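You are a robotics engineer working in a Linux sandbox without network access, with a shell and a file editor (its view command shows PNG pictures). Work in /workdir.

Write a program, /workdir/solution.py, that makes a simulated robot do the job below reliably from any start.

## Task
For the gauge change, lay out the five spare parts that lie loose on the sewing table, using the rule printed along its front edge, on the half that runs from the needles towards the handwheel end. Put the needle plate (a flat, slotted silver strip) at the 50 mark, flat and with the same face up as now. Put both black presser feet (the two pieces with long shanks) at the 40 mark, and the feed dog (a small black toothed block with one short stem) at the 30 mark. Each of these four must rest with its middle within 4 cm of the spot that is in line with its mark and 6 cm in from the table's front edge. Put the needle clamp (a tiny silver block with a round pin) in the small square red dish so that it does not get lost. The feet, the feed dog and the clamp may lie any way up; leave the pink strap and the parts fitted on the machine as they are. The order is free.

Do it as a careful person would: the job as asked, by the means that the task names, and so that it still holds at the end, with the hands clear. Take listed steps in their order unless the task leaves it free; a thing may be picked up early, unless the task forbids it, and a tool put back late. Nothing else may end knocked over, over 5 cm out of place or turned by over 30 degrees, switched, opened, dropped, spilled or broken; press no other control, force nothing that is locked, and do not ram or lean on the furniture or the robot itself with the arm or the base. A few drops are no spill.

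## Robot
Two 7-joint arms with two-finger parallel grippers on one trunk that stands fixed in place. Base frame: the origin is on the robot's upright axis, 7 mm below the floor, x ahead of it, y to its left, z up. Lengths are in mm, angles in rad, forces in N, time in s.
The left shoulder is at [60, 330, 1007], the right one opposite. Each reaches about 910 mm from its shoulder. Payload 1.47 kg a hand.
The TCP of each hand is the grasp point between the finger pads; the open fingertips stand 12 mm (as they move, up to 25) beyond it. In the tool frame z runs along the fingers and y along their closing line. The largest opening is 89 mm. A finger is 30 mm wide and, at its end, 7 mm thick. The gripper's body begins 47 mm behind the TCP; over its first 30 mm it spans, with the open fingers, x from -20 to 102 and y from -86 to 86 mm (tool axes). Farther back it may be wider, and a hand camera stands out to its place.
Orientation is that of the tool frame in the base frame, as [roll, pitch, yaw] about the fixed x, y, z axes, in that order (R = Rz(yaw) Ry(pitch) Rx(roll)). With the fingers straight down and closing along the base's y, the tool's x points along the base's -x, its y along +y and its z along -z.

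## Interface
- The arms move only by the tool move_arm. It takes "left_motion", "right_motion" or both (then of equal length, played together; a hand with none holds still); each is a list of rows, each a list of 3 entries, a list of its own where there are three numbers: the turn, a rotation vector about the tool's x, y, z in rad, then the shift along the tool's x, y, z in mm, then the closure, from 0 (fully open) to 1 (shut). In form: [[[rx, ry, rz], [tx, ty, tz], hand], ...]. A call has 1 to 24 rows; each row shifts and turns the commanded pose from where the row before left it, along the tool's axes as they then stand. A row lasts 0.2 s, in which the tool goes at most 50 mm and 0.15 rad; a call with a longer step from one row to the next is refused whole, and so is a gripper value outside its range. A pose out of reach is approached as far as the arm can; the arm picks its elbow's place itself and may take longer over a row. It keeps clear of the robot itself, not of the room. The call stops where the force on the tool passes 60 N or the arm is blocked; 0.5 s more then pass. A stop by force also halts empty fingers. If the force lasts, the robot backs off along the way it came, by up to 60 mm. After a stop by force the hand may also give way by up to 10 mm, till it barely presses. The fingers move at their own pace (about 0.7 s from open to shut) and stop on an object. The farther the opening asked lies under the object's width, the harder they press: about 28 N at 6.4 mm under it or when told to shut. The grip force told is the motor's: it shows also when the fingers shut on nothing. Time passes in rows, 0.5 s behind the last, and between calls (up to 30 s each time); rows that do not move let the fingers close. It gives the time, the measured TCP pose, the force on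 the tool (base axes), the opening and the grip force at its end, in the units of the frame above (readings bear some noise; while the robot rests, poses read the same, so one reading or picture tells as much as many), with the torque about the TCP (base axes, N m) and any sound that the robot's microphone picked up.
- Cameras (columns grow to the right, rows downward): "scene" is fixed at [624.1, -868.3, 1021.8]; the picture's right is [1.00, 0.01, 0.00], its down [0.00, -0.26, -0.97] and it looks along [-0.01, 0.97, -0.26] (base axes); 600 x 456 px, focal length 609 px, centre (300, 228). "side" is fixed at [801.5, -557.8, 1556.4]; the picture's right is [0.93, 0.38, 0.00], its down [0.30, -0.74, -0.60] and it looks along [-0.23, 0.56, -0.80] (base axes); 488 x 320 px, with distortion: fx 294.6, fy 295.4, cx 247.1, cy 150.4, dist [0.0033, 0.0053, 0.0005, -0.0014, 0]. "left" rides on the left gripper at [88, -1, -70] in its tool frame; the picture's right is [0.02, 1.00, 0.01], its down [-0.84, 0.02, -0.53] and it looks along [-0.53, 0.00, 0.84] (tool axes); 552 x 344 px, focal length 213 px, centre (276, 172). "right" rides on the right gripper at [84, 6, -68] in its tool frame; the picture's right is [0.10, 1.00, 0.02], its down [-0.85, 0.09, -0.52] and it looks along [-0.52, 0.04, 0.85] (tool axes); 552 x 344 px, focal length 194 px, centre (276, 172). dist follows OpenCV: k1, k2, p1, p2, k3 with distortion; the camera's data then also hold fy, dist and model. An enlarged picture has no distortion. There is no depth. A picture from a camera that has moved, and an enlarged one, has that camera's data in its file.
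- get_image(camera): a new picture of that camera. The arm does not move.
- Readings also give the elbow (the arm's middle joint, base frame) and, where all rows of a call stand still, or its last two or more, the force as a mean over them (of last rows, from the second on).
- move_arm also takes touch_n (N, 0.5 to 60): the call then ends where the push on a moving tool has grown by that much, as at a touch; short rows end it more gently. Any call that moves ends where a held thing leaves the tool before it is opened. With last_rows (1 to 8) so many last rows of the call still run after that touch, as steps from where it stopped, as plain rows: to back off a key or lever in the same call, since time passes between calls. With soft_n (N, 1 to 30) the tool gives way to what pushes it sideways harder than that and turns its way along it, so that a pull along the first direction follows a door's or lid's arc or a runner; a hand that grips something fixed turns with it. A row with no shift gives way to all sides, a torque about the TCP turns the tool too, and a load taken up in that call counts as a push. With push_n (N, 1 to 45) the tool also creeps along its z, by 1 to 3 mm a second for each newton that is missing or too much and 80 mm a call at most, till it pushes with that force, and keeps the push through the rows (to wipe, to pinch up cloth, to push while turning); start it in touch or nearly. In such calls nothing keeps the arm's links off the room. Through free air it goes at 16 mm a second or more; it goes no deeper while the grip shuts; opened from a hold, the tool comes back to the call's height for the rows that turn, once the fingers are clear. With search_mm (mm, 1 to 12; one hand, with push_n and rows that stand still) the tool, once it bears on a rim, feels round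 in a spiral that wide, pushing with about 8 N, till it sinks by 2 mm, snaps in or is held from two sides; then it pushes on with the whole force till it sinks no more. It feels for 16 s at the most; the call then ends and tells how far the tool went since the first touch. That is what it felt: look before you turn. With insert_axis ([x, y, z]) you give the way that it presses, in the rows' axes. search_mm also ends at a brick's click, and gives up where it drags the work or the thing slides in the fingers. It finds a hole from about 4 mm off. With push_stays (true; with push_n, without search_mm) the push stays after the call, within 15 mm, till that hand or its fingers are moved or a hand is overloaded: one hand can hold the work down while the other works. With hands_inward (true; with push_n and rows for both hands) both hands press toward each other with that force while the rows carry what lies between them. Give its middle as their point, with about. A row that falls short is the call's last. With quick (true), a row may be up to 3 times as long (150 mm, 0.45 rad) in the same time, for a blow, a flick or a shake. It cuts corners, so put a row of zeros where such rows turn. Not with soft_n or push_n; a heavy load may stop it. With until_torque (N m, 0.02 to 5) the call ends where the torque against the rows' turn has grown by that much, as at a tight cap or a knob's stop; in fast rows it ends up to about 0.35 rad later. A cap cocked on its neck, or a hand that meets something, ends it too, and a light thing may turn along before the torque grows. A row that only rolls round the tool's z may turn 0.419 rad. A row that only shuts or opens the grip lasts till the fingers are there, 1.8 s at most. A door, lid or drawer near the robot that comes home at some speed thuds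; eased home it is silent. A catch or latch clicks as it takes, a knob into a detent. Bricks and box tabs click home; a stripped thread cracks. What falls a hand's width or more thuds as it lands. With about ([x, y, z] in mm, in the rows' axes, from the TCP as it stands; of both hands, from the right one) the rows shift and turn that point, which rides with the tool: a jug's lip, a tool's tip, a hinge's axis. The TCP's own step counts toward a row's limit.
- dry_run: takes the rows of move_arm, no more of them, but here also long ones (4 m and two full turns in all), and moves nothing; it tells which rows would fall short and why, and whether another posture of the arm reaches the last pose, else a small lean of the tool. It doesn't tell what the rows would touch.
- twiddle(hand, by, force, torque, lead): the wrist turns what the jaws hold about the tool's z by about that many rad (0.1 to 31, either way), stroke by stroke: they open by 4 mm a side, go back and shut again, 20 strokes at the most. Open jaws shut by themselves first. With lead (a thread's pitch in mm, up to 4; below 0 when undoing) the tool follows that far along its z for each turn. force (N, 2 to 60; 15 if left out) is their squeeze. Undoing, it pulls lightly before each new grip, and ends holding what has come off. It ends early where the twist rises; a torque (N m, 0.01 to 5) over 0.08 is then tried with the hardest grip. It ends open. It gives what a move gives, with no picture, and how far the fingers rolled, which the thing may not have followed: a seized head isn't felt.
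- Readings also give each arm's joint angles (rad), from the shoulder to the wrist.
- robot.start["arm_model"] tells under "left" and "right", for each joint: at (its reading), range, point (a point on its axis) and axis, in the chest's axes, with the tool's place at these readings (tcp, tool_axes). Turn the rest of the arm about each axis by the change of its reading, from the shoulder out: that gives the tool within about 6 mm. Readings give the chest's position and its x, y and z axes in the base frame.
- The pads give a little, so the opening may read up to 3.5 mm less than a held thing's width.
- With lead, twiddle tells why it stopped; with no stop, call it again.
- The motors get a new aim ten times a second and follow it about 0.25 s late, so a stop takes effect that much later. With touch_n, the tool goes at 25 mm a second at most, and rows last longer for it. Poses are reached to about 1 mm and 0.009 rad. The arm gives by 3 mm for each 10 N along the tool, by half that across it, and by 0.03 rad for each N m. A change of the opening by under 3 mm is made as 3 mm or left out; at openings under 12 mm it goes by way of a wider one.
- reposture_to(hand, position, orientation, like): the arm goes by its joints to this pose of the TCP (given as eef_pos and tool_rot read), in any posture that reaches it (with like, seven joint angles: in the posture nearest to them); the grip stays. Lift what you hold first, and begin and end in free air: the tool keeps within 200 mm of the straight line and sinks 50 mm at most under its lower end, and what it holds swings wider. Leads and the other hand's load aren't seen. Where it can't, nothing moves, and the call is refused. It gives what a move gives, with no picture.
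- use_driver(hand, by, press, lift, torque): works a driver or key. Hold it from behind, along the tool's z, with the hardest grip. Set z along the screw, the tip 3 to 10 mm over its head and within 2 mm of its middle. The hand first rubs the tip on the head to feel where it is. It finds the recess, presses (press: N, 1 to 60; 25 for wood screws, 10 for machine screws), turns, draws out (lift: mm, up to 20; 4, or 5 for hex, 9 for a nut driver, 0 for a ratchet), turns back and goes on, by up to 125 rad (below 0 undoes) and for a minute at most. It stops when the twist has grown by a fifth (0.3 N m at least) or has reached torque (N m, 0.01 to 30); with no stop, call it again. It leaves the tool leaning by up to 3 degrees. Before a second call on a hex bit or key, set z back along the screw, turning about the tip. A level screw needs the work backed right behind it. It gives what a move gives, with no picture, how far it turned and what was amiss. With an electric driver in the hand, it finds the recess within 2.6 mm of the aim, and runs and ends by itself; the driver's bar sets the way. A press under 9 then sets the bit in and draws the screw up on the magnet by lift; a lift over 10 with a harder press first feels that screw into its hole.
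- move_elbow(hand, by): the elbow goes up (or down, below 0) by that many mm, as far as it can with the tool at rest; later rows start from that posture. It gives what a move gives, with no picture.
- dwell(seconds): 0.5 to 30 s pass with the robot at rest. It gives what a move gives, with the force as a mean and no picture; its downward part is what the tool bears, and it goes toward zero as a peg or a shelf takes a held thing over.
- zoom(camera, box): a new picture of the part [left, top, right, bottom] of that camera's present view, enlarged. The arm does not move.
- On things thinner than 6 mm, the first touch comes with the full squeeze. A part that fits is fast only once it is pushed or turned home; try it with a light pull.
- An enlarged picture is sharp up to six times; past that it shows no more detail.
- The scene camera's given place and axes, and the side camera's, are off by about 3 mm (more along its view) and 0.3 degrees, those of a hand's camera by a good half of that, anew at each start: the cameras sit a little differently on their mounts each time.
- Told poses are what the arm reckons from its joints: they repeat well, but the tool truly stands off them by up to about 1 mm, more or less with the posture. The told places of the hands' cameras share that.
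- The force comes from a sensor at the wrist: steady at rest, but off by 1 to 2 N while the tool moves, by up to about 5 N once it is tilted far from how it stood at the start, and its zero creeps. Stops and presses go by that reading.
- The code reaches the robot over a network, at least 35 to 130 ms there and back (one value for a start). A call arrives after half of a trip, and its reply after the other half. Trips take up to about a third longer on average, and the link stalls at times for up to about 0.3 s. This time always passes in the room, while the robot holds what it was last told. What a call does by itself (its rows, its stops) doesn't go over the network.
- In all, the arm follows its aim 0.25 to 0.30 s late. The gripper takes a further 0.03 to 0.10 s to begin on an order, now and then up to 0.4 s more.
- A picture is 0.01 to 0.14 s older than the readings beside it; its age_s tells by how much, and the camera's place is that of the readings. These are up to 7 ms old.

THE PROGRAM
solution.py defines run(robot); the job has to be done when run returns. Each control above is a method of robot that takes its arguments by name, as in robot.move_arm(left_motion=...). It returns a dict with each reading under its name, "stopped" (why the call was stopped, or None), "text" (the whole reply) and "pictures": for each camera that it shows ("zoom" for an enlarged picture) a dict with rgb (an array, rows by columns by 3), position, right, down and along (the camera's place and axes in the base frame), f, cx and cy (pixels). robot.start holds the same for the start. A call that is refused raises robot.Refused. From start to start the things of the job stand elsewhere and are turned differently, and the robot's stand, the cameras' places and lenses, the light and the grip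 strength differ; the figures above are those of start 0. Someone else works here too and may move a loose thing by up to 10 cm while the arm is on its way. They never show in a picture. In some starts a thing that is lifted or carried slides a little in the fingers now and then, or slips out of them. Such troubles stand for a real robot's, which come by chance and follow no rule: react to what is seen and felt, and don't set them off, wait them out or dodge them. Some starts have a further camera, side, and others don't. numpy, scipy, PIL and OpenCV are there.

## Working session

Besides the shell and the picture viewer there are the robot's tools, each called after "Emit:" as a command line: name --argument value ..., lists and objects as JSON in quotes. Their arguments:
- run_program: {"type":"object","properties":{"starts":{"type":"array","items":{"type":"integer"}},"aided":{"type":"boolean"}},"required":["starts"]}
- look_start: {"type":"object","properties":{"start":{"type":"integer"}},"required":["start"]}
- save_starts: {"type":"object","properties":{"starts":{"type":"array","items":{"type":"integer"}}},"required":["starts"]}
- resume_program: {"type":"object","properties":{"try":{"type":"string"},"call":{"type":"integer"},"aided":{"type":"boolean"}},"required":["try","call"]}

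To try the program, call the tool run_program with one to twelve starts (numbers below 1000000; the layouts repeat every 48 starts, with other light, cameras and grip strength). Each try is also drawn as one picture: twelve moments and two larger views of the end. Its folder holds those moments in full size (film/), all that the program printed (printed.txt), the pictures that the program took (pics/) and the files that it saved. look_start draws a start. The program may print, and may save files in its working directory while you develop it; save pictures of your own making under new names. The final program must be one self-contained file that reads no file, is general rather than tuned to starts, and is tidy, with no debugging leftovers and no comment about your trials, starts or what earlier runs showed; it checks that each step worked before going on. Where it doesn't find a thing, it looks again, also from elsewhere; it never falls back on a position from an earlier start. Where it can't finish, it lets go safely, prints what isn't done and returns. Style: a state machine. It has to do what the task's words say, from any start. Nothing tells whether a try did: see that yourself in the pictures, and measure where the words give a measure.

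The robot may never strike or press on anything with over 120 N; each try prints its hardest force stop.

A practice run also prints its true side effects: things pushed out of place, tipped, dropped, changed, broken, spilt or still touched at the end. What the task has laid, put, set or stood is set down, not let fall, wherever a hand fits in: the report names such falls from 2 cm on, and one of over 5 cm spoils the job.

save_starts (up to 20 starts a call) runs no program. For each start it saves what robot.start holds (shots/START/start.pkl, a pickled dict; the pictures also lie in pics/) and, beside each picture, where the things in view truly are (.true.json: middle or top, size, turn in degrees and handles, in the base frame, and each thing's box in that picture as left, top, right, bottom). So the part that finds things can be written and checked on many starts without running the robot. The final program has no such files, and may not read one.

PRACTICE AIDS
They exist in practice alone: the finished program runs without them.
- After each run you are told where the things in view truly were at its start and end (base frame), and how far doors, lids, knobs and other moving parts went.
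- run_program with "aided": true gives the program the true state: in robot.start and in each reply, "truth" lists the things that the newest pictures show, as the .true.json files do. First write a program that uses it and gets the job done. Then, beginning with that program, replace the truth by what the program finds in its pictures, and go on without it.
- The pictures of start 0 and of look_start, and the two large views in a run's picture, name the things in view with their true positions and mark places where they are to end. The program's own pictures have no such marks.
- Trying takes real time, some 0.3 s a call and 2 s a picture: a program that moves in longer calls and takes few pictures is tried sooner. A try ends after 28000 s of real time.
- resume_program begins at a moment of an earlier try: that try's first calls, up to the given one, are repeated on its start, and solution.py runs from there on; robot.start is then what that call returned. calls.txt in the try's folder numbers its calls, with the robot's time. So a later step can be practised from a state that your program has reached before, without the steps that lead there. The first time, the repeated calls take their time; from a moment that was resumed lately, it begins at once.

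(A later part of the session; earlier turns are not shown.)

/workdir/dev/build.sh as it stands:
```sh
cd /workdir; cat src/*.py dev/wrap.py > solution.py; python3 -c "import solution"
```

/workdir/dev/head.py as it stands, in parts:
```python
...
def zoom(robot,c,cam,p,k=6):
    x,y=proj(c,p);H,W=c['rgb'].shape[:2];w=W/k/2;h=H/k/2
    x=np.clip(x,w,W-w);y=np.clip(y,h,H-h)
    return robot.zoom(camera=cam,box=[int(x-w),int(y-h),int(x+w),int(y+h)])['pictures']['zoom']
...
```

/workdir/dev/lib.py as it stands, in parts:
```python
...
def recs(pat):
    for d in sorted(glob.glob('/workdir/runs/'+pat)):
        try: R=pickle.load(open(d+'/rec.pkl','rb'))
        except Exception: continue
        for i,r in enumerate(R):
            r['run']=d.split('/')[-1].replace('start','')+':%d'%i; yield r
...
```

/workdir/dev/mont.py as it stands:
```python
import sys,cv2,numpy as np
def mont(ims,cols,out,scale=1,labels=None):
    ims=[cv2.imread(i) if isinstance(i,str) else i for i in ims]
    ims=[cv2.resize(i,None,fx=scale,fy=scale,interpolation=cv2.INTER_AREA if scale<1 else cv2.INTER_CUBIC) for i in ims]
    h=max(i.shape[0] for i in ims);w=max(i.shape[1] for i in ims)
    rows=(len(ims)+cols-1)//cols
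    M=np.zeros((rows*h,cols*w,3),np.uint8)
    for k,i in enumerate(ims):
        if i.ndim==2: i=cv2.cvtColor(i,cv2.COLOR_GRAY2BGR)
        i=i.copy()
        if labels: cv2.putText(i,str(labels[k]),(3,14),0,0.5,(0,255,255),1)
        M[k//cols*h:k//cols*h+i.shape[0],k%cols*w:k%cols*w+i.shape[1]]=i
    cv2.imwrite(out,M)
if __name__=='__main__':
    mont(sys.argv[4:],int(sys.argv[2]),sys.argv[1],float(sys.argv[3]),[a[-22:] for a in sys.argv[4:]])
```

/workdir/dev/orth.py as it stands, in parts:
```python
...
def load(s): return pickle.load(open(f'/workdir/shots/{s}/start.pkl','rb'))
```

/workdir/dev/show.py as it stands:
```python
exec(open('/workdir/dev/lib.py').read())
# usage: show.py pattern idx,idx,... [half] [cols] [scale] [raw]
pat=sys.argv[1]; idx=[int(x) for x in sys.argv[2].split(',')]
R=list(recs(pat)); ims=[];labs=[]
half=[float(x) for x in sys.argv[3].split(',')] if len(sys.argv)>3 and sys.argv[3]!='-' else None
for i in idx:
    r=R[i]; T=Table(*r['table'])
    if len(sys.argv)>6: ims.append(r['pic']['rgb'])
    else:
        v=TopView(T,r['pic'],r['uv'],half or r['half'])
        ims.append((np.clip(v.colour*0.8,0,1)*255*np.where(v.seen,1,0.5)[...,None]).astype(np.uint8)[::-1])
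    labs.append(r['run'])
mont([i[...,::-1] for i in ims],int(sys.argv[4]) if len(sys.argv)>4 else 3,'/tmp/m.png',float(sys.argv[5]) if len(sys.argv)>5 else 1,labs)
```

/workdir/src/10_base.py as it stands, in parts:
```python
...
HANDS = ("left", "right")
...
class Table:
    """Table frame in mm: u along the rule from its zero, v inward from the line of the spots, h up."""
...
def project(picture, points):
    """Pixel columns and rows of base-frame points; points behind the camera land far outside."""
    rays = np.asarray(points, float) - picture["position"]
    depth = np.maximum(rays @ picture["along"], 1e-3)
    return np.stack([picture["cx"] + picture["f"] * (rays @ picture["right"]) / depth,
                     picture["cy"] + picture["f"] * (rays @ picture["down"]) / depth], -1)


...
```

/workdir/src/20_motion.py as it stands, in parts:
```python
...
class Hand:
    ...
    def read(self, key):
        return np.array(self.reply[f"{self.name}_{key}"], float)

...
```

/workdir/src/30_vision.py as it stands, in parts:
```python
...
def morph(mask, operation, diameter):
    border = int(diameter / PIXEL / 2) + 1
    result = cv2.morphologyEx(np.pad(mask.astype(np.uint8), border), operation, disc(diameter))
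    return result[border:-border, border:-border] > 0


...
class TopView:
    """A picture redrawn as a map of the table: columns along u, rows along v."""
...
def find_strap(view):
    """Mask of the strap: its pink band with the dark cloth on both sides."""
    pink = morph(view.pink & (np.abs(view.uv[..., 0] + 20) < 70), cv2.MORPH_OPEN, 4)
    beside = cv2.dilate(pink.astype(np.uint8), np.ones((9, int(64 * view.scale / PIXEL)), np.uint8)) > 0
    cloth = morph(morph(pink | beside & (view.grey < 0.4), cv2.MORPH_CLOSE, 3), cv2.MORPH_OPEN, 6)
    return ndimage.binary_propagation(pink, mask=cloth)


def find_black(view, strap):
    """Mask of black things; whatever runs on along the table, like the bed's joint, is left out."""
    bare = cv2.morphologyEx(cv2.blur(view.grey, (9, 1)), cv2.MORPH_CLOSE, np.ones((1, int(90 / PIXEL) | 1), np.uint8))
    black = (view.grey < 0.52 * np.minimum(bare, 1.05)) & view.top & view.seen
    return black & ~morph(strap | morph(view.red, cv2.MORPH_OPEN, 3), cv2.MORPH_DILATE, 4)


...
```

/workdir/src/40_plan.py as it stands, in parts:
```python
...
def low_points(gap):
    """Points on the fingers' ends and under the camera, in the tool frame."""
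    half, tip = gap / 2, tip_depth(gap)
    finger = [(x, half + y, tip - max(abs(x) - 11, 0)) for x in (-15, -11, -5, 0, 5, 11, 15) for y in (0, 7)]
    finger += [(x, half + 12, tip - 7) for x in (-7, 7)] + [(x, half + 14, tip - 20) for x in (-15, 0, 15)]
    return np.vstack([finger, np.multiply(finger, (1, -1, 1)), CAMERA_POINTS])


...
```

View /tmp/m.png

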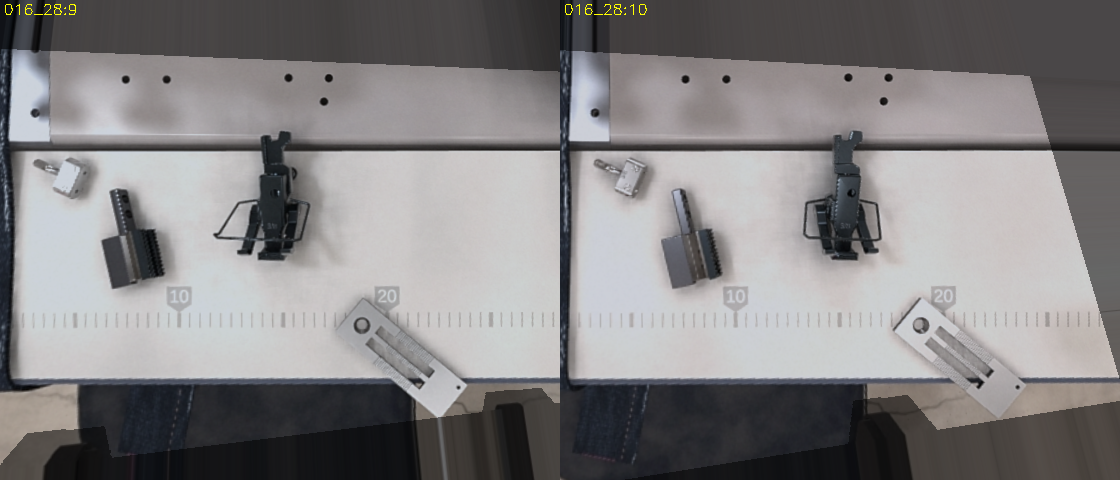

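```bash
cd /workdir && sed -n '/STATE inspect feed/,/STATE inspect needle/p' runs/016_start29/log.txt | grep -v 'metal\|scores\|pic\|black' | cut -c1-230 | head -60; echo; sed -n '/STATE grasp feed/,/STATE carry feed/p' runs/016_start27/log.txt | cut -c1-230
```

```text
STATE inspect feed dog
   #100 201s r 7  [609.5, 61.0, 814.6] F [0.2, 0.3, -0.1] g 88.30 0.10 j7 [ 0.6  0.7 -0.   0.7] el 1206 
   #102 203s r 5  [607.5, 152.8, 818.3] F [-0.1, 0.3, 0.1] g 88.80 0.20 j7 [ 0.7  0.8 -0.   0.8] el 1165 
found {'feed dog': [71.0, 11.0], 'needle c': [39.0, 39.0]}
STATE make_plan feed dog
plan left cost 1.68 1.68 turn 90.00 yaw 9.22 9.22 lean [23.7  3.8] [23.7  3.8] w 7.22 15.22 to [275.6   0. ] lift 8.00
STATE approach feed dog
   #104 210s r 19  [429.9, -480.3, 931.9] F [0.4, 0.1, 0.1] g 88.80 0.10 j7 [ 0.  -0.2 -0.4  0.1] el 1304 
   #105 215s l 24  [645.2, 146.0, 793.8] F [0.9, -0.2, 0.0] g 15.10 0.00 j7 [-0.1  0.6  0.5 -1.5] el 1218 
   #106 217s l 6  [680.7, 90.1, 772.2] F [0.2, -0.3, -0.5] g 15.10 0.00 j7 [-0.   0.8  0.5 -1.8] el 1176 
still feed dog 1.07
STATE grasp feed dog
   #108 220s l 21 {'touch_n': 2.5} [679.6, 89.9, 735.3] F [0.1, -0.3, -0.4] g 15.10 0.00 j7 [ 0.   0.9  0.4 -1.8] el 1158 stopped in row 10 (left hand): the force on the tool changed by as much as was asked; the commanded pose now
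   #109 221s l 13 {'touch_n': 2.5} [680.3, 89.7, 735.3] F [-0.1, 0.4, 0.0] g 14.80 0.10 j7 [ 0.   0.9  0.4 -1.8] el 1158 stopped in row 3 (left hand): the force on the tool changed by as much as was asked; the commanded pose now l
touch 4.92 -0.56
   #110 222s l 2  [681.1, 90.3, 735.2] F [0.1, 0.3, 0.0] g 15.10 0.00 j7 [ 0.   0.9  0.4 -1.8] el 1158 
   #111 224s l 6  [681.1, 90.6, 777.0] F [0.3, -0.1, -0.5] g 15.10 0.00 j7 [ 0.   0.8  0.5 -1.8] el 1180 
STATE choose feed dog
STATE inspect feed dog
   #112 230s l 24  [591.9, 95.0, 814.8] F [-0.2, 0.0, -0.2] g 88.80 0.10 j7 [0.2 0.4 0.2 0.7] el 1254 
   #113 231s l 6  [614.4, 95.7, 819.5] F [0.1, 0.0, -0.6] g 88.80 0.10 j7 [0.3 0.5 0.1 1. ] el 1246 
   #115 233s l 5  [611.9, 2.9, 821.6] F [0.1, 0.0, -0.2] g 88.80 0.00 j7 [0.4 0.6 0.1 1.1] el 1228 
found {'feed dog': [72.0, 12.0], 'needle c': [41.0, 40.0]}
STATE make_plan feed dog
plan left cost 3.16 3.16 turn 90.00 yaw 7.27 7.27 lean [23.8  3. ] [23.8  3. ] w 8.53 16.53 to [275.6   0. ] lift 8.00
STATE approach feed dog
   #117 241s l 24  [677.2, 81.0, 776.3] F [0.0, 0.0, -0.1] g 16.80 0.10 j7 [-0.   0.8  0.5 -1.6] el 1179 
   #118 242s l 4  [682.0, 87.2, 772.8] F [0.0, 0.0, -0.1] g 16.80 0.00 j7 [-0.   0.8  0.5 -1.9] el 1175 
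still feed dog 1.06
STATE grasp feed dog
   #120 245s l 21 {'touch_n': 2.5} [681.6, 87.8, 735.1] F [0.2, 0.2, -0.2] g 16.80 0.00 j7 [ 0.   0.9  0.5 -1.8] el 1155 stopped in row 10 (left hand): the force on the tool changed by as much as was asked; the commanded pose now 
   #121 246s l 13 {'touch_n': 2.5} [681.6, 87.9, 735.1] F [0.1, -0.1, 0.1] g 16.80 0.20 j7 [ 0.   0.9  0.5 -1.8] el 1155 stopped in row 4 (left hand): the force on the tool changed by as much as was asked; the commanded pose now l
touch 4.67 -0.56
   #122 248s l 2  [681.5, 87.9, 735.2] F [-0.1, -0.2, -0.5] g 4.80 19.30 j7 [ 0.   0.9  0.5 -1.8] el 1155 
STATE carry feed dog
     TRUE e eighths feed dog [71. 11.  4.] -> [70. 11.  7.] yaw -136.00 tilt 88
   #123 250s l 7  [681.7, 88.6, 737.7] F [0.2, 0.2, -0.1] g 4.80 19.60 j7 [ 0.   0.9  0.5 -1.8] el 1158 
     TRUE e eighths feed dog [70. 11.  7.] -> [274.  -2.   6.] yaw -142.00 tilt 88
   #124 254s l 17  [667.4, -115.6, 737.7] F [0.4, 0.3, -0.4] g 4.80 19.90 j7 [ 0.4  1.2  0.5 -1.8] el 1067 
STATE set_down feed dog
   #125 255s l 14 {'touch_n': 2.5} [668.8, -115.2, 735.9] F [0.7, 0.1, 0.1] g 4.80 19.30 j7 [ 0.4  1.2  0.5 -1.8] el 1065 stopped in row 5 (left hand): the force on the tool changed by as much as was asked; the commanded pose now 
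   #126 256s l 14 {'touch_n': 2.5} [667.4, -115.8, 735.9] F [0.0, 0.3, 0.4] g 4.80 19.70 j7 [ 0.5  1.2  0.5 -1.8] el 1067 stopped in row 4 (left hand): the force on the tool changed by as much as was asked; the commanded pose now 
setdown 5.47
   #127 258s l 2  [667.3, -115.9, 735.8] F [0.1, 0.0, -0.2] g 12.00 0.00 j7 [ 0.5  1.2  0.5 -1.8] el 1067 
   #128 260s l 6  [667.2, -116.3, 778.5] F [0.2, 0.1, -0.4] g 12.00 0.10 j7 [ 0.4  1.1  0.5 -1.8] el 1090 
   #129 265s l 24  [464.9, 395.7, 910.6] F [0.5, 0.3, -0.4] g 12.00 0.00 j7 [-0.4 -0.2  0.3 -0.3] el 1303 
   #130 267s l 6  [431.1, 480.8, 933.3] F [0.3, 0.0, 0.1] g 12.00 0.10 j7 [-0.6 -0.2  0.2 -0. ] el 1304 
   #131 270s r 12  [602.0, -176.8, 809.7] F [0.0, -0.1, 0.0] g 88.80 0.00 j7 [ 0.4  0.4 -0.1 -0.2] el 1261 
   #133 272s r 5  [601.9, -83.6, 810.2] F [-0.2, 0.0, 0.1] g 88.80 0.00 j7 [ 0.5  0.5 -0.1  0. ] el 1247 
found {'feed dog': [275.0, -1.0]}
STATE choose feed dog
STATE inspect needle clamp

STATE grasp feed dog
   #111 246s r 21 {'touch_n': 2.5} [667.0, 48.7, 848.0] F [0.0, -0.4, 0.9] g 15.60 0.20 j7 [-2.3 -1.   2.7 -2.8] el 1135 stopped in row 19 (right hand): the force on the tool changed by as much as was asked; the commanded pose now
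touch -3.92 -0.90
   #112 248s r 2  [667.0, 48.7, 847.8] F [0.2, 0.0, 0.1] g 5.60 19.90 j7 [-2.3 -1.   2.7 -2.8] el 1135 
STATE carry feed dog
```

```bash
cd /workdir && sed -n '/STATE inspect needle plate/,/STATE inspect outer/p' runs/016_start35/log.txt | grep -v 'metal' | cut -c1-200; ls shots | tr '\n' ' '; cat dev/lib.py | head -40
```

```text
STATE inspect needle plate
   #21 47s r 3  [603.4, 55.5, 897.9] F [-0.1, -0.2, 0.0] g 88.80 0.00 j7 [0.5 0.5 0.1 0.7] el 1238 
  pic 7 look right [189.2  16.1] (80, 58) eye [143.6  15.3 198.7]
   #23 49s r 5  [603.7, -36.1, 896.1] F [0.1, -0.2, -0.2] g 88.80 0.00 j7 [0.4 0.4 0.1 0.6] el 1263 
  pic 8 look right [189.2  16.1] (80, 58) eye [233.1  15.  199. ]
scores plate 0.81 [189.1  15.9] 0.76 [189.1  16. ]
scores clamp 0.33 [205.3  -6.6] 0.33 [203.2 -20.9]
found {'needle p': [189.0, 16.0]}
STATE make_plan needle plate
plan right cost 0.00 0.00 turn 90.00 yaw 358.48 348.48 lean [ 0. -0.] [0. 0.] w 21.81 33.81 to [519.4   0. ] lift 8.00
STATE approach needle plate
   #25 57s r 24  [666.0, -10.0, 853.9] F [-0.2, -0.1, -0.3] g 34.00 0.00 j7 [ 0.2  0.9  0.5 -2.3] el 1141 
   #26 58s r 3  [669.2, -9.5, 852.1] F [0.2, -0.4, 0.0] g 34.00 0.10 j7 [ 0.2  1.   0.6 -2.4] el 1131 
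  pic 9 approach right [189.1  16. ] (45, 45) eye [184.2 -72.6 131.7]
still needle plate 0.62 [-0.   0.7] 0.08
STATE grasp needle plate
   #28 60s r 21 {'touch_n': 2.5} [669.5, -9.1, 834.4] F [0.0, 0.0, -0.1] g 34.00 0.20 j7 [ 0.2  1.   0.6 -2.4] el 1127 stopped in row 6 (right hand): the force on the tool changed by as much as was as
     TRUE outer presser foot [155.  48.   6.] -> [153.  48.  11.] yaw -103.00 tilt 61
     TRUE inner presser foot [153.  26.  14.] -> [142.   2.   7.] yaw -102.00 tilt 100
   #29 62s r 17 {'touch_n': 2.5} [668.7, -8.7, 820.5] F [-0.2, -0.6, -0.7] g 34.00 0.00 j7 [ 0.2  1.   0.5 -2.4] el 1121 stopped in row 5 (right hand): the force on the tool changed by as much as was 
     TRUE outer presser foot [153.  48.  11.] -> [157.  56.   6.] yaw -118.00 tilt 76
   #30 64s r 14 {'touch_n': 2.5} [669.3, -9.6, 808.7] F [0.0, -0.3, 0.6] g 34.00 0.00 j7 [ 0.2  1.   0.5 -2.4] el 1119 stopped in row 10 (right hand): the force on the tool changed by as much as was a
touch -1.58 None
   #31 70s r 2  [669.3, -9.4, 809.2] F [0.1, 0.6, 1.5] g 21.60 3.20 j7 [ 0.2  1.   0.5 -2.4] el 1120 
   #32 71s r 2  [669.6, -9.3, 809.3] F [0.3, -0.2, 2.2] g 21.60 21.10 j7 [ 0.2  1.   0.5 -2.4] el 1120 
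STATE carry needle plate
     TRUE ghths needle plate [190.  16.  -1.] -> [189.  16.   7.] yaw 88.00 tilt 0
   #33 73s r 6  [668.7, -8.9, 816.6] F [0.2, -0.1, -0.6] g 21.60 20.90 j7 [ 0.2  1.   0.5 -2.4] el 1123 
     TRUE ghths needle plate [189.  16.   7.] -> [519.   1.   8.] yaw 79.00 tilt 0
   #34 78s r 24  [648.0, -338.6, 817.6] F [-0.2, -0.2, -0.2] g 21.30 21.40 j7 [-0.5  0.6  0.5 -2.7] el 1216 
   #35 80s r 2  [648.0, -338.9, 817.4] F [-0.1, -0.1, -0.2] g 21.30 20.60 j7 [-0.5  0.6  0.5 -2.7] el 1215 
STATE set_down needle plate
     TRUE ghths needle plate [519.   1.   7.] -> [519.   1.  -1.] yaw 78.00 tilt 0
   #36 82s r 14 {'touch_n': 2.5} [648.2, -339.2, 809.5] F [0.0, -0.3, 0.0] g 21.30 20.50 j7 [-0.5  0.6  0.5 -2.7] el 1213 stopped in row 7 (right hand): the force on the tool changed by as much as was
setdown -1.33
   #37 83s r 2  [648.2, -339.2, 809.5] F [-0.1, -0.2, -0.2] g 28.40 0.10 j7 [-0.5  0.6  0.5 -2.7] el 1213 
   #38 85s r 6  [647.5, -339.2, 851.4] F [0.1, -0.5, -0.1] g 28.40 0.00 j7 [-0.5  0.6  0.6 -2.7] el 1227 
   #39 90s r 24  [585.0, -379.9, 893.0] F [-0.2, -0.1, -0.1] g 88.80 0.10 j7 [-0.2  0.1  0.2 -0.1] el 1294 
   #40 91s r 2  [585.3, -380.1, 893.1] F [-0.2, -0.1, -0.2] g 88.80 0.00 j7 [-0.2  0.1  0.2 -0.1] el 1294 
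  pic 10 look right [519.4   0. ] (80, 58) eye [564.   -0.1 198.9]
   #42 93s r 5  [586.7, -285.7, 892.1] F [0.2, -0.2, 0.0] g 88.80 0.10 j7 [-0.1  0.1  0.2  0.2] el 1293 
  pic 11 look right [519.4   0. ] (80, 58) eye [473.3  -0.6 198.2]
scores plate 0.90 [519.2   0.3] 0.79 [519.7   0.1]
scores clamp 0.20 [571.6 -34.7] 0.19 [462.7 -34.7]
found {'needle p': [519.0, 0.0]}
STATE choose needle plate
STATE inspect outer presser foot
0 1 10 11 12 13 14 15 16 17 18 19 2 20 21 22 23 24 25 26 27 28 29 3 30 31 32 33 34 35 4 5 6 7 8 9 import sys,glob,pickle,time; sys.path.insert(0,'/workdir/dev')
from mont import mont
for f in sorted(glob.glob('/workdir/src/*.py')): exec(compile(open(f).read(),f,'exec'))
np.set_printoptions(suppress=True,precision=1,linewidth=200)
def recs(pat):
    for d in sorted(glob.glob('/workdir/runs/'+pat)):
        try: R=pickle.load(open(d+'/rec.pkl','rb'))
        except Exception: continue
        for i,r in enumerate(R):
            r['run']=d.split('/')[-1].replace('start','')+':%d'%i; yield r
VERB=False
def log(*a):
    if VERB: print('     ',*[('%.2f'%x if isinstance(x,(float,np.floating)) else x) for x in a])
```

```bash
cd /workdir && grep -A1 '^rule' runs/016_start*/log.txt | sed 's/\[(.*)\]//' | cut -c1-160; sed -n '/STATE inspect needle clamp/,$p' runs/016_start29/log.txt | grep -v 'metal\|scores\|pic\|black' | grep 'plan\|touch\|TRUE\| l 2 ' | cut -c1-200; grep -B2 '^touch' runs/016_start29/log.txt | head -12 | cut -c1-160
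```

```text
runs/016_start27/log.txt:rule  [[-1.8  0.2 -1.3]
runs/016_start27/log.txt- [-1.8  0.4  3.2]] 0.18 [642.9 135.  825.4] -5.89 1.0768
--
runs/016_start28/log.txt:rule  [[-1.2  1.5 -0.3]
runs/016_start28/log.txt- [ 1.6 -0.2  1.3]] 0.16 [690.3 146.7 807.5] -4.29 1.0593
--
runs/016_start29/log.txt:rule  [[ 1.2  0.3 -0.4]
runs/016_start29/log.txt- [ 3.8 -0.9 -3. ]] 0.46 [657.1 158.6 702.7] -0.52 0.9187
--
runs/016_start30/log.txt:rule  [[-0.2  1.7 -0. ]
runs/016_start30/log.txt- [ 2.5 -1.4 -0.6]] 0.22 [661.1 186.  781.1] 4.95 1.0287
--
runs/016_start31/log.txt:rule  [[ 1.8 -1.4  0.9]
runs/016_start31/log.txt- [ 3.4  1.6 -0.5]] 0.13 [692.3 127.  745.8] -3.61 0.9713
--
runs/016_start32/log.txt:rule  [[-0.2  2.  -1.7]
runs/016_start32/log.txt- [-1.  -0.6  1.1]] 0.21 [646.  139.1 741.8] -1.52 0.9645
--
runs/016_start33/log.txt:rule  [[ 0.3  0.3  0.2]
runs/016_start33/log.txt- [ 2.5  0.2 -0.2]] 0.10 [718.4 155.4 731.3] -2.55 0.9607
--
runs/016_start34/log.txt:rule  [[ 0.8  0.3  0.5]
runs/016_start34/log.txt- [ 5.6 -0.1 -0.4]] 0.04 [680.6  41.  799.3] -5.51 1.0405
--
runs/016_start35/log.txt:rule  [[ 0.7 -0.9 -1.1]
runs/016_start35/log.txt- [-1.  -0.7  1. ]] 0.09 [656.2 180.4 785.6] -0.97 1.0387
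STATE make_plan needle clamp
plan left cost 6.53 6.53 turn 65.00 yaw 39.09 39.09 lean [15.5 12.6] [15.5 12.6] w 16.79 20.79 to [-214.5  101.3] lift 19.00
   #151 315s l 21 {'touch_n': 2.5} [692.4, 110.8, 735.0] F [0.6, 0.2, 0.6] g 20.80 0.50 j7 [ 0.1  0.9  0.4 -1.5] el 1139 stopped in row 11 (left hand): the force on the tool changed by as much as was 
   #152 317s l 13 {'touch_n': 2.5} [692.3, 110.8, 735.0] F [0.1, 0.5, 0.6] g 20.80 0.00 j7 [ 0.1  0.9  0.4 -1.5] el 1139 stopped in row 4 (left hand): the force on the tool changed by as much as was a
touch 4.57 -0.56
   #153 318s l 2  [692.3, 110.7, 735.0] F [0.1, 0.4, 0.4] g 20.80 0.00 j7 [ 0.1  0.9  0.4 -1.5] el 1139 
STATE make_plan needle clamp
plan left cost 9.92 9.92 turn 15.00 yaw -10.32 19.68 lean [31.5 -5.7] [30.1 10.8] w 22.22 26.22 to [-214.5  100.9] lift 19.00
   #167 351s l 21 {'touch_n': 2.5} [695.2, 115.7, 735.4] F [0.1, -0.2, -0.2] g 26.40 0.20 j7 [ 0.   0.8  0.2 -1.9] el 1163 stopped in row 11 (left hand): the force on the tool changed by as much as wa
   #168 352s l 13 {'touch_n': 2.5} [695.4, 117.0, 735.1] F [0.0, -0.1, 0.1] g 26.40 0.00 j7 [ 0.   0.8  0.2 -1.9] el 1164 stopped in row 4 (left hand): the force on the tool changed by as much as was 
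touch 4.69 -0.56
   #169 353s l 2  [695.4, 117.0, 735.1] F [0.2, -0.3, -0.4] g 26.40 0.10 j7 [ 0.   0.8  0.2 -1.9] el 1164 
STATE make_plan needle clamp
plan left cost 6.81 6.81 turn 65.00 yaw 39.64 39.64 lean [15.4 12.8] [15.4 12.8] w 16.79 20.79 to [-214.6  101. ] lift 19.00
   #182 382s l 21 {'touch_n': 2.5} [690.9, 108.0, 735.1] F [0.8, 0.1, 0.0] g 21.10 0.00 j7 [ 0.2  0.9  0.3 -1.5] el 1145 stopped in row 10 (left hand): the force on the tool changed by as much as was 
   #183 383s l 13 {'touch_n': 2.5} [691.4, 109.5, 735.2] F [0.6, -0.1, 0.4] g 21.10 0.50 j7 [ 0.2  0.9  0.3 -1.5] el 1144 stopped in row 3 (left hand): the force on the tool changed by as much as was 
touch 4.77 -0.56
   #184 384s l 2  [691.4, 109.5, 735.2] F [0.5, 0.2, 0.0] g 21.10 0.10 j7 [ 0.2  0.9  0.3 -1.5] el 1144 
   #187 392s l 2  [703.0, 326.9, 814.1] F [0.2, 0.2, -0.4] g 88.80 0.00 j7 [-0.1  0.6  0.1  0.1] el 1224 
STATE make_plan needle clamp
plan left cost 8.07 8.07 turn 65.00 yaw 39.02 39.02 lean [15.5 12.6] [15.5 12.6] w 16.79 20.79 to [-214.1  100.9] lift 19.00
   #198 415s l 21 {'touch_n': 2.5} [691.6, 108.5, 735.2] F [0.7, -0.1, 0.6] g 20.80 0.10 j7 [ 0.2  0.9  0.3 -1.5] el 1145 stopped in row 11 (left hand): the force on the tool changed by as much as was
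   #199 416s l 13 {'touch_n': 2.5} [691.5, 108.4, 735.2] F [0.6, 0.1, 0.5] g 20.80 0.10 j7 [ 0.2  0.9  0.3 -1.5] el 1145 stopped in row 4 (left hand): the force on the tool changed by as much as was a
touch 4.77 -0.56
   #200 418s l 2  [691.4, 108.4, 735.2] F [0.8, 0.0, -0.1] g 18.40 20.70 j7 [ 0.2  0.9  0.3 -1.5] el 1145 
   #201 419s l 2  [691.4, 108.4, 735.2] F [0.6, -0.1, -0.1] g 18.40 21.10 j7 [ 0.2  0.9  0.3 -1.5] el 1145 
     TRUE ghths needle clamp [40. 38.  5.] -> [-215.   58.   16.] yaw -24.00 tilt 89
     TRUE ghths needle clamp [-215.   58.   16.] -> [-214.   99.   16.] yaw -24.00 tilt 90
     TRUE ghths needle clamp [-214.   99.   16.] -> [-215.  100.    6.] yaw -24.00 tilt 90
   #206 430s l 15 {'touch_n': 2.5} [755.4, 364.5, 739.0] F [0.6, 0.3, 0.2] g 18.40 20.70 j7 [-0.2  0.9  0.3 -2. ] el 1140 stopped in row 5 (left hand): the force on the tool changed by as much as was 
   #207 431s l 13 {'touch_n': 2.5} [755.3, 364.2, 739.0] F [0.7, 0.4, 0.3] g 18.40 20.40 j7 [-0.2  0.9  0.2 -2. ] el 1140 stopped in row 4 (left hand): the force on the tool changed by as much as was 
   #208 432s l 2  [755.3, 364.2, 738.9] F [0.6, 0.4, 0.1] g 25.20 0.00 j7 [-0.2  0.9  0.2 -2. ] el 1140 
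STATE grasp needle plate
   #39 82s r 21 {'touch_n': 2.5} [632.8, -61.5, 727.0] F [0.2, 0.3, 0.3] g 30.80 0.10 j7 [ 0.2  0.9  0.3 -0.9] el 1152 stopped in row 15 (right hand): the force
touch -0.56 None
--
STATE grasp outer presser foot
   #58 124s r 21 {'touch_n': 2.5} [675.5, 27.2, 726.7] F [0.0, 0.4, 0.4] g 49.90 0.20 j7 [ 0.3  1.2  0.5 -2.3] el 1083 stopped in row 15 (right hand): the force
touch -0.23 -0.56
--
STATE grasp inner presser foot
   #86 177s r 21 {'touch_n': 2.5} [647.7, 19.5, 726.8] F [0.2, 0.0, 0.7] g 28.30 0.10 j7 [ 0.2  1.2  0.6 -2.6] el 1085 stopped in row 16 (right hand): the force
touch -0.90 -0.56
--
```

```bash
cd /workdir && sed -n '/STATE survey/,/STATE inspect needle plate/p' runs/016_start35/log.txt | grep -v '^   #' | cut -c1-200; python3 dev/show.py '016_start35' 5,6,7,8 140,85 2 1
```

```text
STATE survey None
  pic 3 look right [415.5  12. ] (140, 85) eye [459.8  11.3 208.5]
  pic 4 look right [415.5  12. ] (140, 85) eye [368.9  11.3 208.7]
scores plate 0.25 [421.1 -21.5] 0.00 [454.5  77.4]
metal []
scores clamp 0.35 [315.1 -21.7] 0.34 [317.3 -22.2]
found {}
  pic 5 look right [155.8  12. ] (140, 85) eye [201.   11.5 208.6]
  pic 6 look right [155.8  12. ] (140, 85) eye [109.3  11.7 209.2]
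black [156.2  34.3] [59.7 32. ] 1510.08 1468.50
black [83.4 15.1] [44.8 25.4] 812.39 665.75
scores plate 0.82 [189.3  16.2] 0.66 [189.1  16. ]
metal []
scores clamp 0.70 [45.4 47.5] 0.59 [44.6 47.6]
found {'outer pr': [156.0, 34.0], 'feed dog': [83.0, 15.0], 'needle p': [189.0, 16.0], 'needle c': [45.0, 48.0]}
STATE choose None
STATE inspect needle plate
```

View /tmp/m.png

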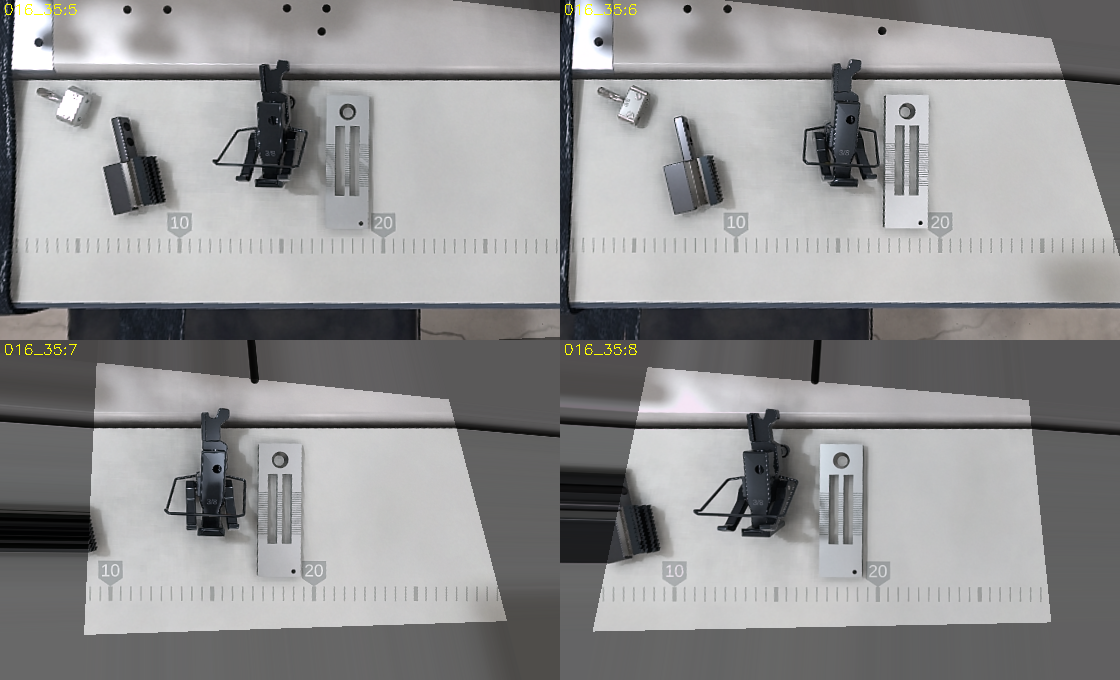

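```bash
cd /workdir && cat > /tmp/t.py <<'E'
exec(open('/workdir/dev/lib.py').read())
VERB=True
R=list(recs('016_start35'))
vs=[TopView(Table(*r['table']),r['pic'],r['uv'],r['half']) for r in R[7:9]]
straps=[find_strap(v) for v in vs]; blacks=[find_black(v,s) for v,s in zip(vs,straps)]
b=morph(np.any(blacks,0),cv2.MORPH_CLOSE,4)
ims=[np.dstack([m*255]*3).astype(np.uint8)[::-1] for m in (*blacks,b,vs[0].seen,vs[1].seen)]
mont(ims,3,'/tmp/m.png',1,['']*5)
E
python3 /tmp/t.py
cat > solution.py <<'E'
import numpy as np
from PIL import Image
def run(robot):
    r=robot.start
    print(r['left_eef_pos'], r['left_tool_rot'])
    tcp=np.array(r['left_eef_pos'])+[10,0,-25]
    for cam in ('scene','left','side'):
        try: p=robot.get_image(camera=cam)['pictures'][cam]
        except Exception as e: print(e); continue
        d=tcp-p['position']; z=d@p['along']; x=p['cx']+p['f']*(d@p['right'])/z; y=p['cy']+p['f']*(d@p['down'])/z
        h=60 if cam=='left' else 40
        q=robot.zoom(camera=cam,box=[int(x-h*1.4),int(y-h),int(x+h*1.4),int(y+h)])['pictures']['zoom']
        Image.fromarray(q['rgb']).save('z_%s.png'%cam)
E
sed -n '105,110p' runs/016_start29/calls.txt | cut -c1-150
```

```text
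105 215.2 s move_arm
106 217.2 s move_arm
107 217.3 s zoom
108 219.8 s move_arm
109 221.1 s move_arm
110 222.1 s move_arm
```

View /tmp/m.png

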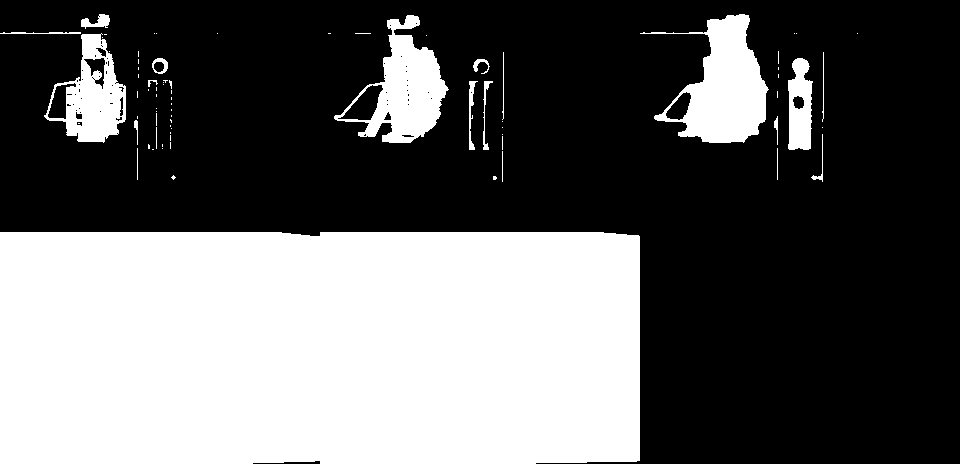

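Emit:
resume_program --try "016_start29" --call 109 --aided true

```text
start 29: the program ran to its end; ended at 222 s after 6 calls; force stops 0; side effects: none; picture: runs/017_start29/film.png
truly, at the start (base frame, mm): three eighths needle plate middle [633.0, -62.0, 704.0], turned 179.0 degrees; 50 cm mark of the table rule top [652.0, -300.0, 702.0], turned -90.0 degrees; three eighths outer presser foot middle [694.0, 23.0, 710.0], turned -89.0 degrees; 40 cm mark of the table rule top [653.0, -208.0, 702.0], turned -90.0 degrees; three eighths inner presser foot middle [675.0, 24.0, 717.0], turned -92.0 degrees; three eighths feed dog middle [667.0, 90.0, 706.0], turned -84.0 degrees; 30 cm mark of the table rule top [653.0, -116.0, 702.0], turned -90.0 degrees; three eighths needle clamp middle [695.0, 119.0, 705.0], turned -24.0 degrees; screw dish top [758.0, 373.0, 706.0], turned -2.0 degrees; thread take-up link middle [757.0, 137.0, 875.0], turned to 0.0 degrees (shut 0.0, open 52.0); left tension knob middle [739.0, 182.0, 806.0], turned to 0.0 degrees (shut -120.0, open 120.0); right tension knob middle [739.0, 149.0, 813.0], turned to 0.0 degrees (shut -120.0, open 120.0); stitch key middle [747.0, 105.0, 826.0], slid to -0.0 (shut 0.0, open 3.0); lamp key middle [747.0, 86.0, 826.0], slid to -0.0 (shut 0.0, open 3.0); bobbin winder lever middle [790.0, -168.0, 911.0], turned to 0.0 degrees (shut 0.0, open 25.0); winder spindle middle [793.0, -144.0, 909.0], turned to 0.0 degrees (shut 0.0, open 360.0)
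truly, at the end (base frame, mm): three eighths needle plate middle [653.0, -301.0, 704.0], turned 179.0 degrees; 50 cm mark of the table rule top [652.0, -300.0, 702.0], turned -90.0 degrees; three eighths outer presser foot middle [657.0, -221.0, 710.0], turned -81.0 degrees; 40 cm mark of the table rule top [653.0, -208.0, 702.0], turned -90.0 degrees; three eighths inner presser foot middle [655.0, -186.0, 710.0], turned 172.0 degrees; three eighths feed dog middle [667.0, 90.0, 706.0], turned -84.0 degrees; 30 cm mark of the table rule top [653.0, -116.0, 702.0], turned -90.0 degrees; three eighths needle clamp middle [695.0, 119.0, 705.0], turned -24.0 degrees; screw dish top [758.0, 373.0, 706.0], turned -2.0 degrees; lamp key middle [747.0, 86.0, 826.0], slid to -0.0 (shut 0.0, open 3.0); right tension knob middle [739.0, 149.0, 813.0], turned to 0.0 degrees (shut -120.0, open 120.0); stitch key middle [747.0, 105.0, 826.0], slid to -0.0 (shut 0.0, open 3.0); right slide plate middle [793.0, 110.0, 705.0], slid to -0.0 (shut 0.0, open 48.0); quarter inch needle clamp middle [785.0, 160.0, 765.0], turned -90.0 degrees; left tension knob middle [739.0, 182.0, 806.0], turned to 0.0 degrees (shut -120.0, open 120.0); quarter inch inner presser foot middle [792.0, 161.0, 726.0], turned -90.0 degrees
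truly, parts that move: thread take-up link turns from 0 (shut) to 52 (open) degrees: 0 at the start, 0 to 0 on the way, 0 at the end; left tension knob turns from -120 (shut) to 120 (open) degrees: 0 at the start, 0 to 0 on the way, 0 at the end; right tension knob turns from -120 (shut) to 120 (open) degrees: 0 at the start, 0 to 0 on the way, 0 at the end; stitch key slides from 0 (shut) to 3 (open) mm: -0 at the start, -0 to -0 on the way, -0 at the end; lamp key slides from 0 (shut) to 3 (open) mm: -0 at the start, -0 to -0 on the way, -0 at the end; bobbin winder lever turns from 0 (shut) to 25 (open) degrees: 0 at the start, 0 to 0 on the way, 0 at the end; winder spindle turns from 0 (shut) to 360 (open) degrees: 0 at the start, 0 to 0 on the way, 0 at the end; handwheel turns from 0 (shut) to 360 (open) degrees: 0 at the start, 0 to 0 on the way, 0 at the end
[680.3, 89.6, 735.3] [3.135, 0.422, -2.986]
```

```bash
cd /workdir && sh dev/build.sh; ls runs/017_start29 runs/017_start29/pics; python3 - <<'E'
import sys; sys.path.insert(0,'dev')
from mont import mont
import cv2,glob
fs=sorted(glob.glob('runs/017_start29/z_*.png'))+sorted(glob.glob('runs/017_start29/pics/*scene.png'))[-1:]
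ims=[cv2.resize(cv2.imread(f),(640,456)) for f in fs]
mont(ims,2,'/tmp/m.png',1,[f[-12:] for f in fs])
E
```

```text
runs/017_start29:
calls.txt
film
film.png
pics
printed.txt
solution.py
z_left.png
z_scene.png
z_side.png

runs/017_start29/pics:
138_scene.json
138_scene.png
139_zoom.json
139_zoom.png
140_left.json
140_left.png
141_zoom.json
141_zoom.png
142_side.json
142_side.png
143_zoom.json
143_zoom.png
```

View /tmp/m.png

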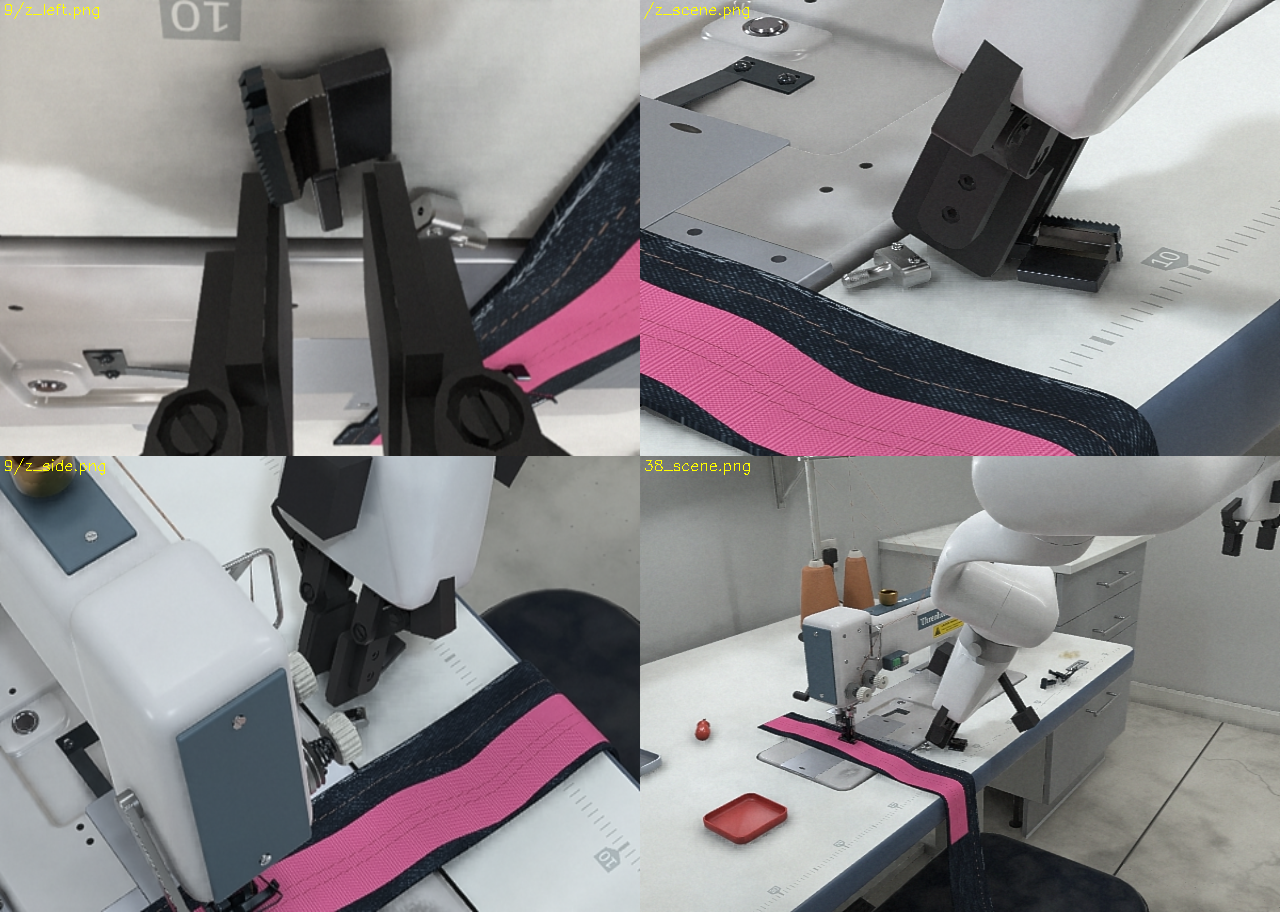

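```bash
cd /workdir && cat > /tmp/t.py <<'E'
exec(open('/workdir/dev/lib.py').read())
import json
for s in (0,27,28,29,30,31):
    st=pickle.load(open(f'shots/{s}/start.pkl','rb'))
    out=[]
    for h in HANDS:
        A=Rotation.from_euler('xyz',st[h+'_tool_rot']).as_matrix(); p=st['pictures'][h]
        out+= [(p['position']-np.array(st[h+'_eef_pos']))@A]
    print(s,*out, st['chest axes'])
j=json.load(open('runs/017_start29/pics/139_zoom.json')); print(j)
p={k:(np.array(v) if isinstance(v,list) else v) for k,v in j.items()}
im=cv2.imread('runs/017_start29/pics/139_zoom.png'); im=cv2.resize(im,None,fx=2,fy=2,interpolation=cv2.INTER_CUBIC)
A=Rotation.from_euler('xyz',[3.135, 0.422, -2.986]).as_matrix(); tcp=np.array([680.3, 89.6, 735.3])
pts=tcp+low_points(15)@A.T
for q in project(p,pts): cv2.circle(im,tuple((q*2).astype(int).tolist()),2,(0,255,0),-1)
for q in project(p,np.array([[695.0, 119.0, 705.0],[667.0, 90.0, 706.0]])): cv2.circle(im,tuple((q*2).astype(int).tolist()),3,(0,0,255),-1)
print(pts[:,2].min())
cv2.imwrite('/tmp/m.png',im)
E
python3 /tmp/t.py
```

```text
0 [ 88.1  -1.3 -69.4] [ 82.4   6.4 -68.3] [[1.0, -0.0005, 0.0], [0.0005, 1.0, 0.0], [0.0, 0.0, 1.0]]
27 [ 81.7  -2.2 -64.1] [ 87.9  -2.2 -64.8] [[1.0, -0.0001, 0.0], [0.0001, 1.0, 0.0], [0.0, 0.0, 1.0]]
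28 [ 92.9   0.8 -69.7] [ 83.4  -0.  -70. ] [[1.0, 0.0, 0.0], [0.0, 1.0, 0.0], [0.0, 0.0, 1.0]]
29 [ 83.4  -1.  -64.8] [ 82.7   5.3 -68.5] [[1.0, 0.0005, 0.0], [-0.0005, 1.0, 0.0], [0.0, 0.0, 1.0]]
30 [ 86.1  -5.  -65.7] [ 84.    1.4 -65.8] [[1.0, 0.0002, 0.0], [-0.0002, 1.0, 0.0], [0.0, 0.0, 1.0]]
31 [ 91.1   1.5 -64.4] [ 91.5   1.4 -67.4] [[1.0, -0.0001, 0.0], [0.0001, 1.0, 0.0], [0.0, 0.0, 1.0]]
{'position': [206.0, 765.8, 1164.2], 'right': [-0.8341, -0.5516, 0.0], 'down': [-0.2199, 0.3326, -0.9171], 'along': [0.5058, -0.7649, -0.3987], 'f': 3355.8, 'cx': 412.5, 'cy': -72.0, 'age_s': 0.098}
707.6436370134855
```

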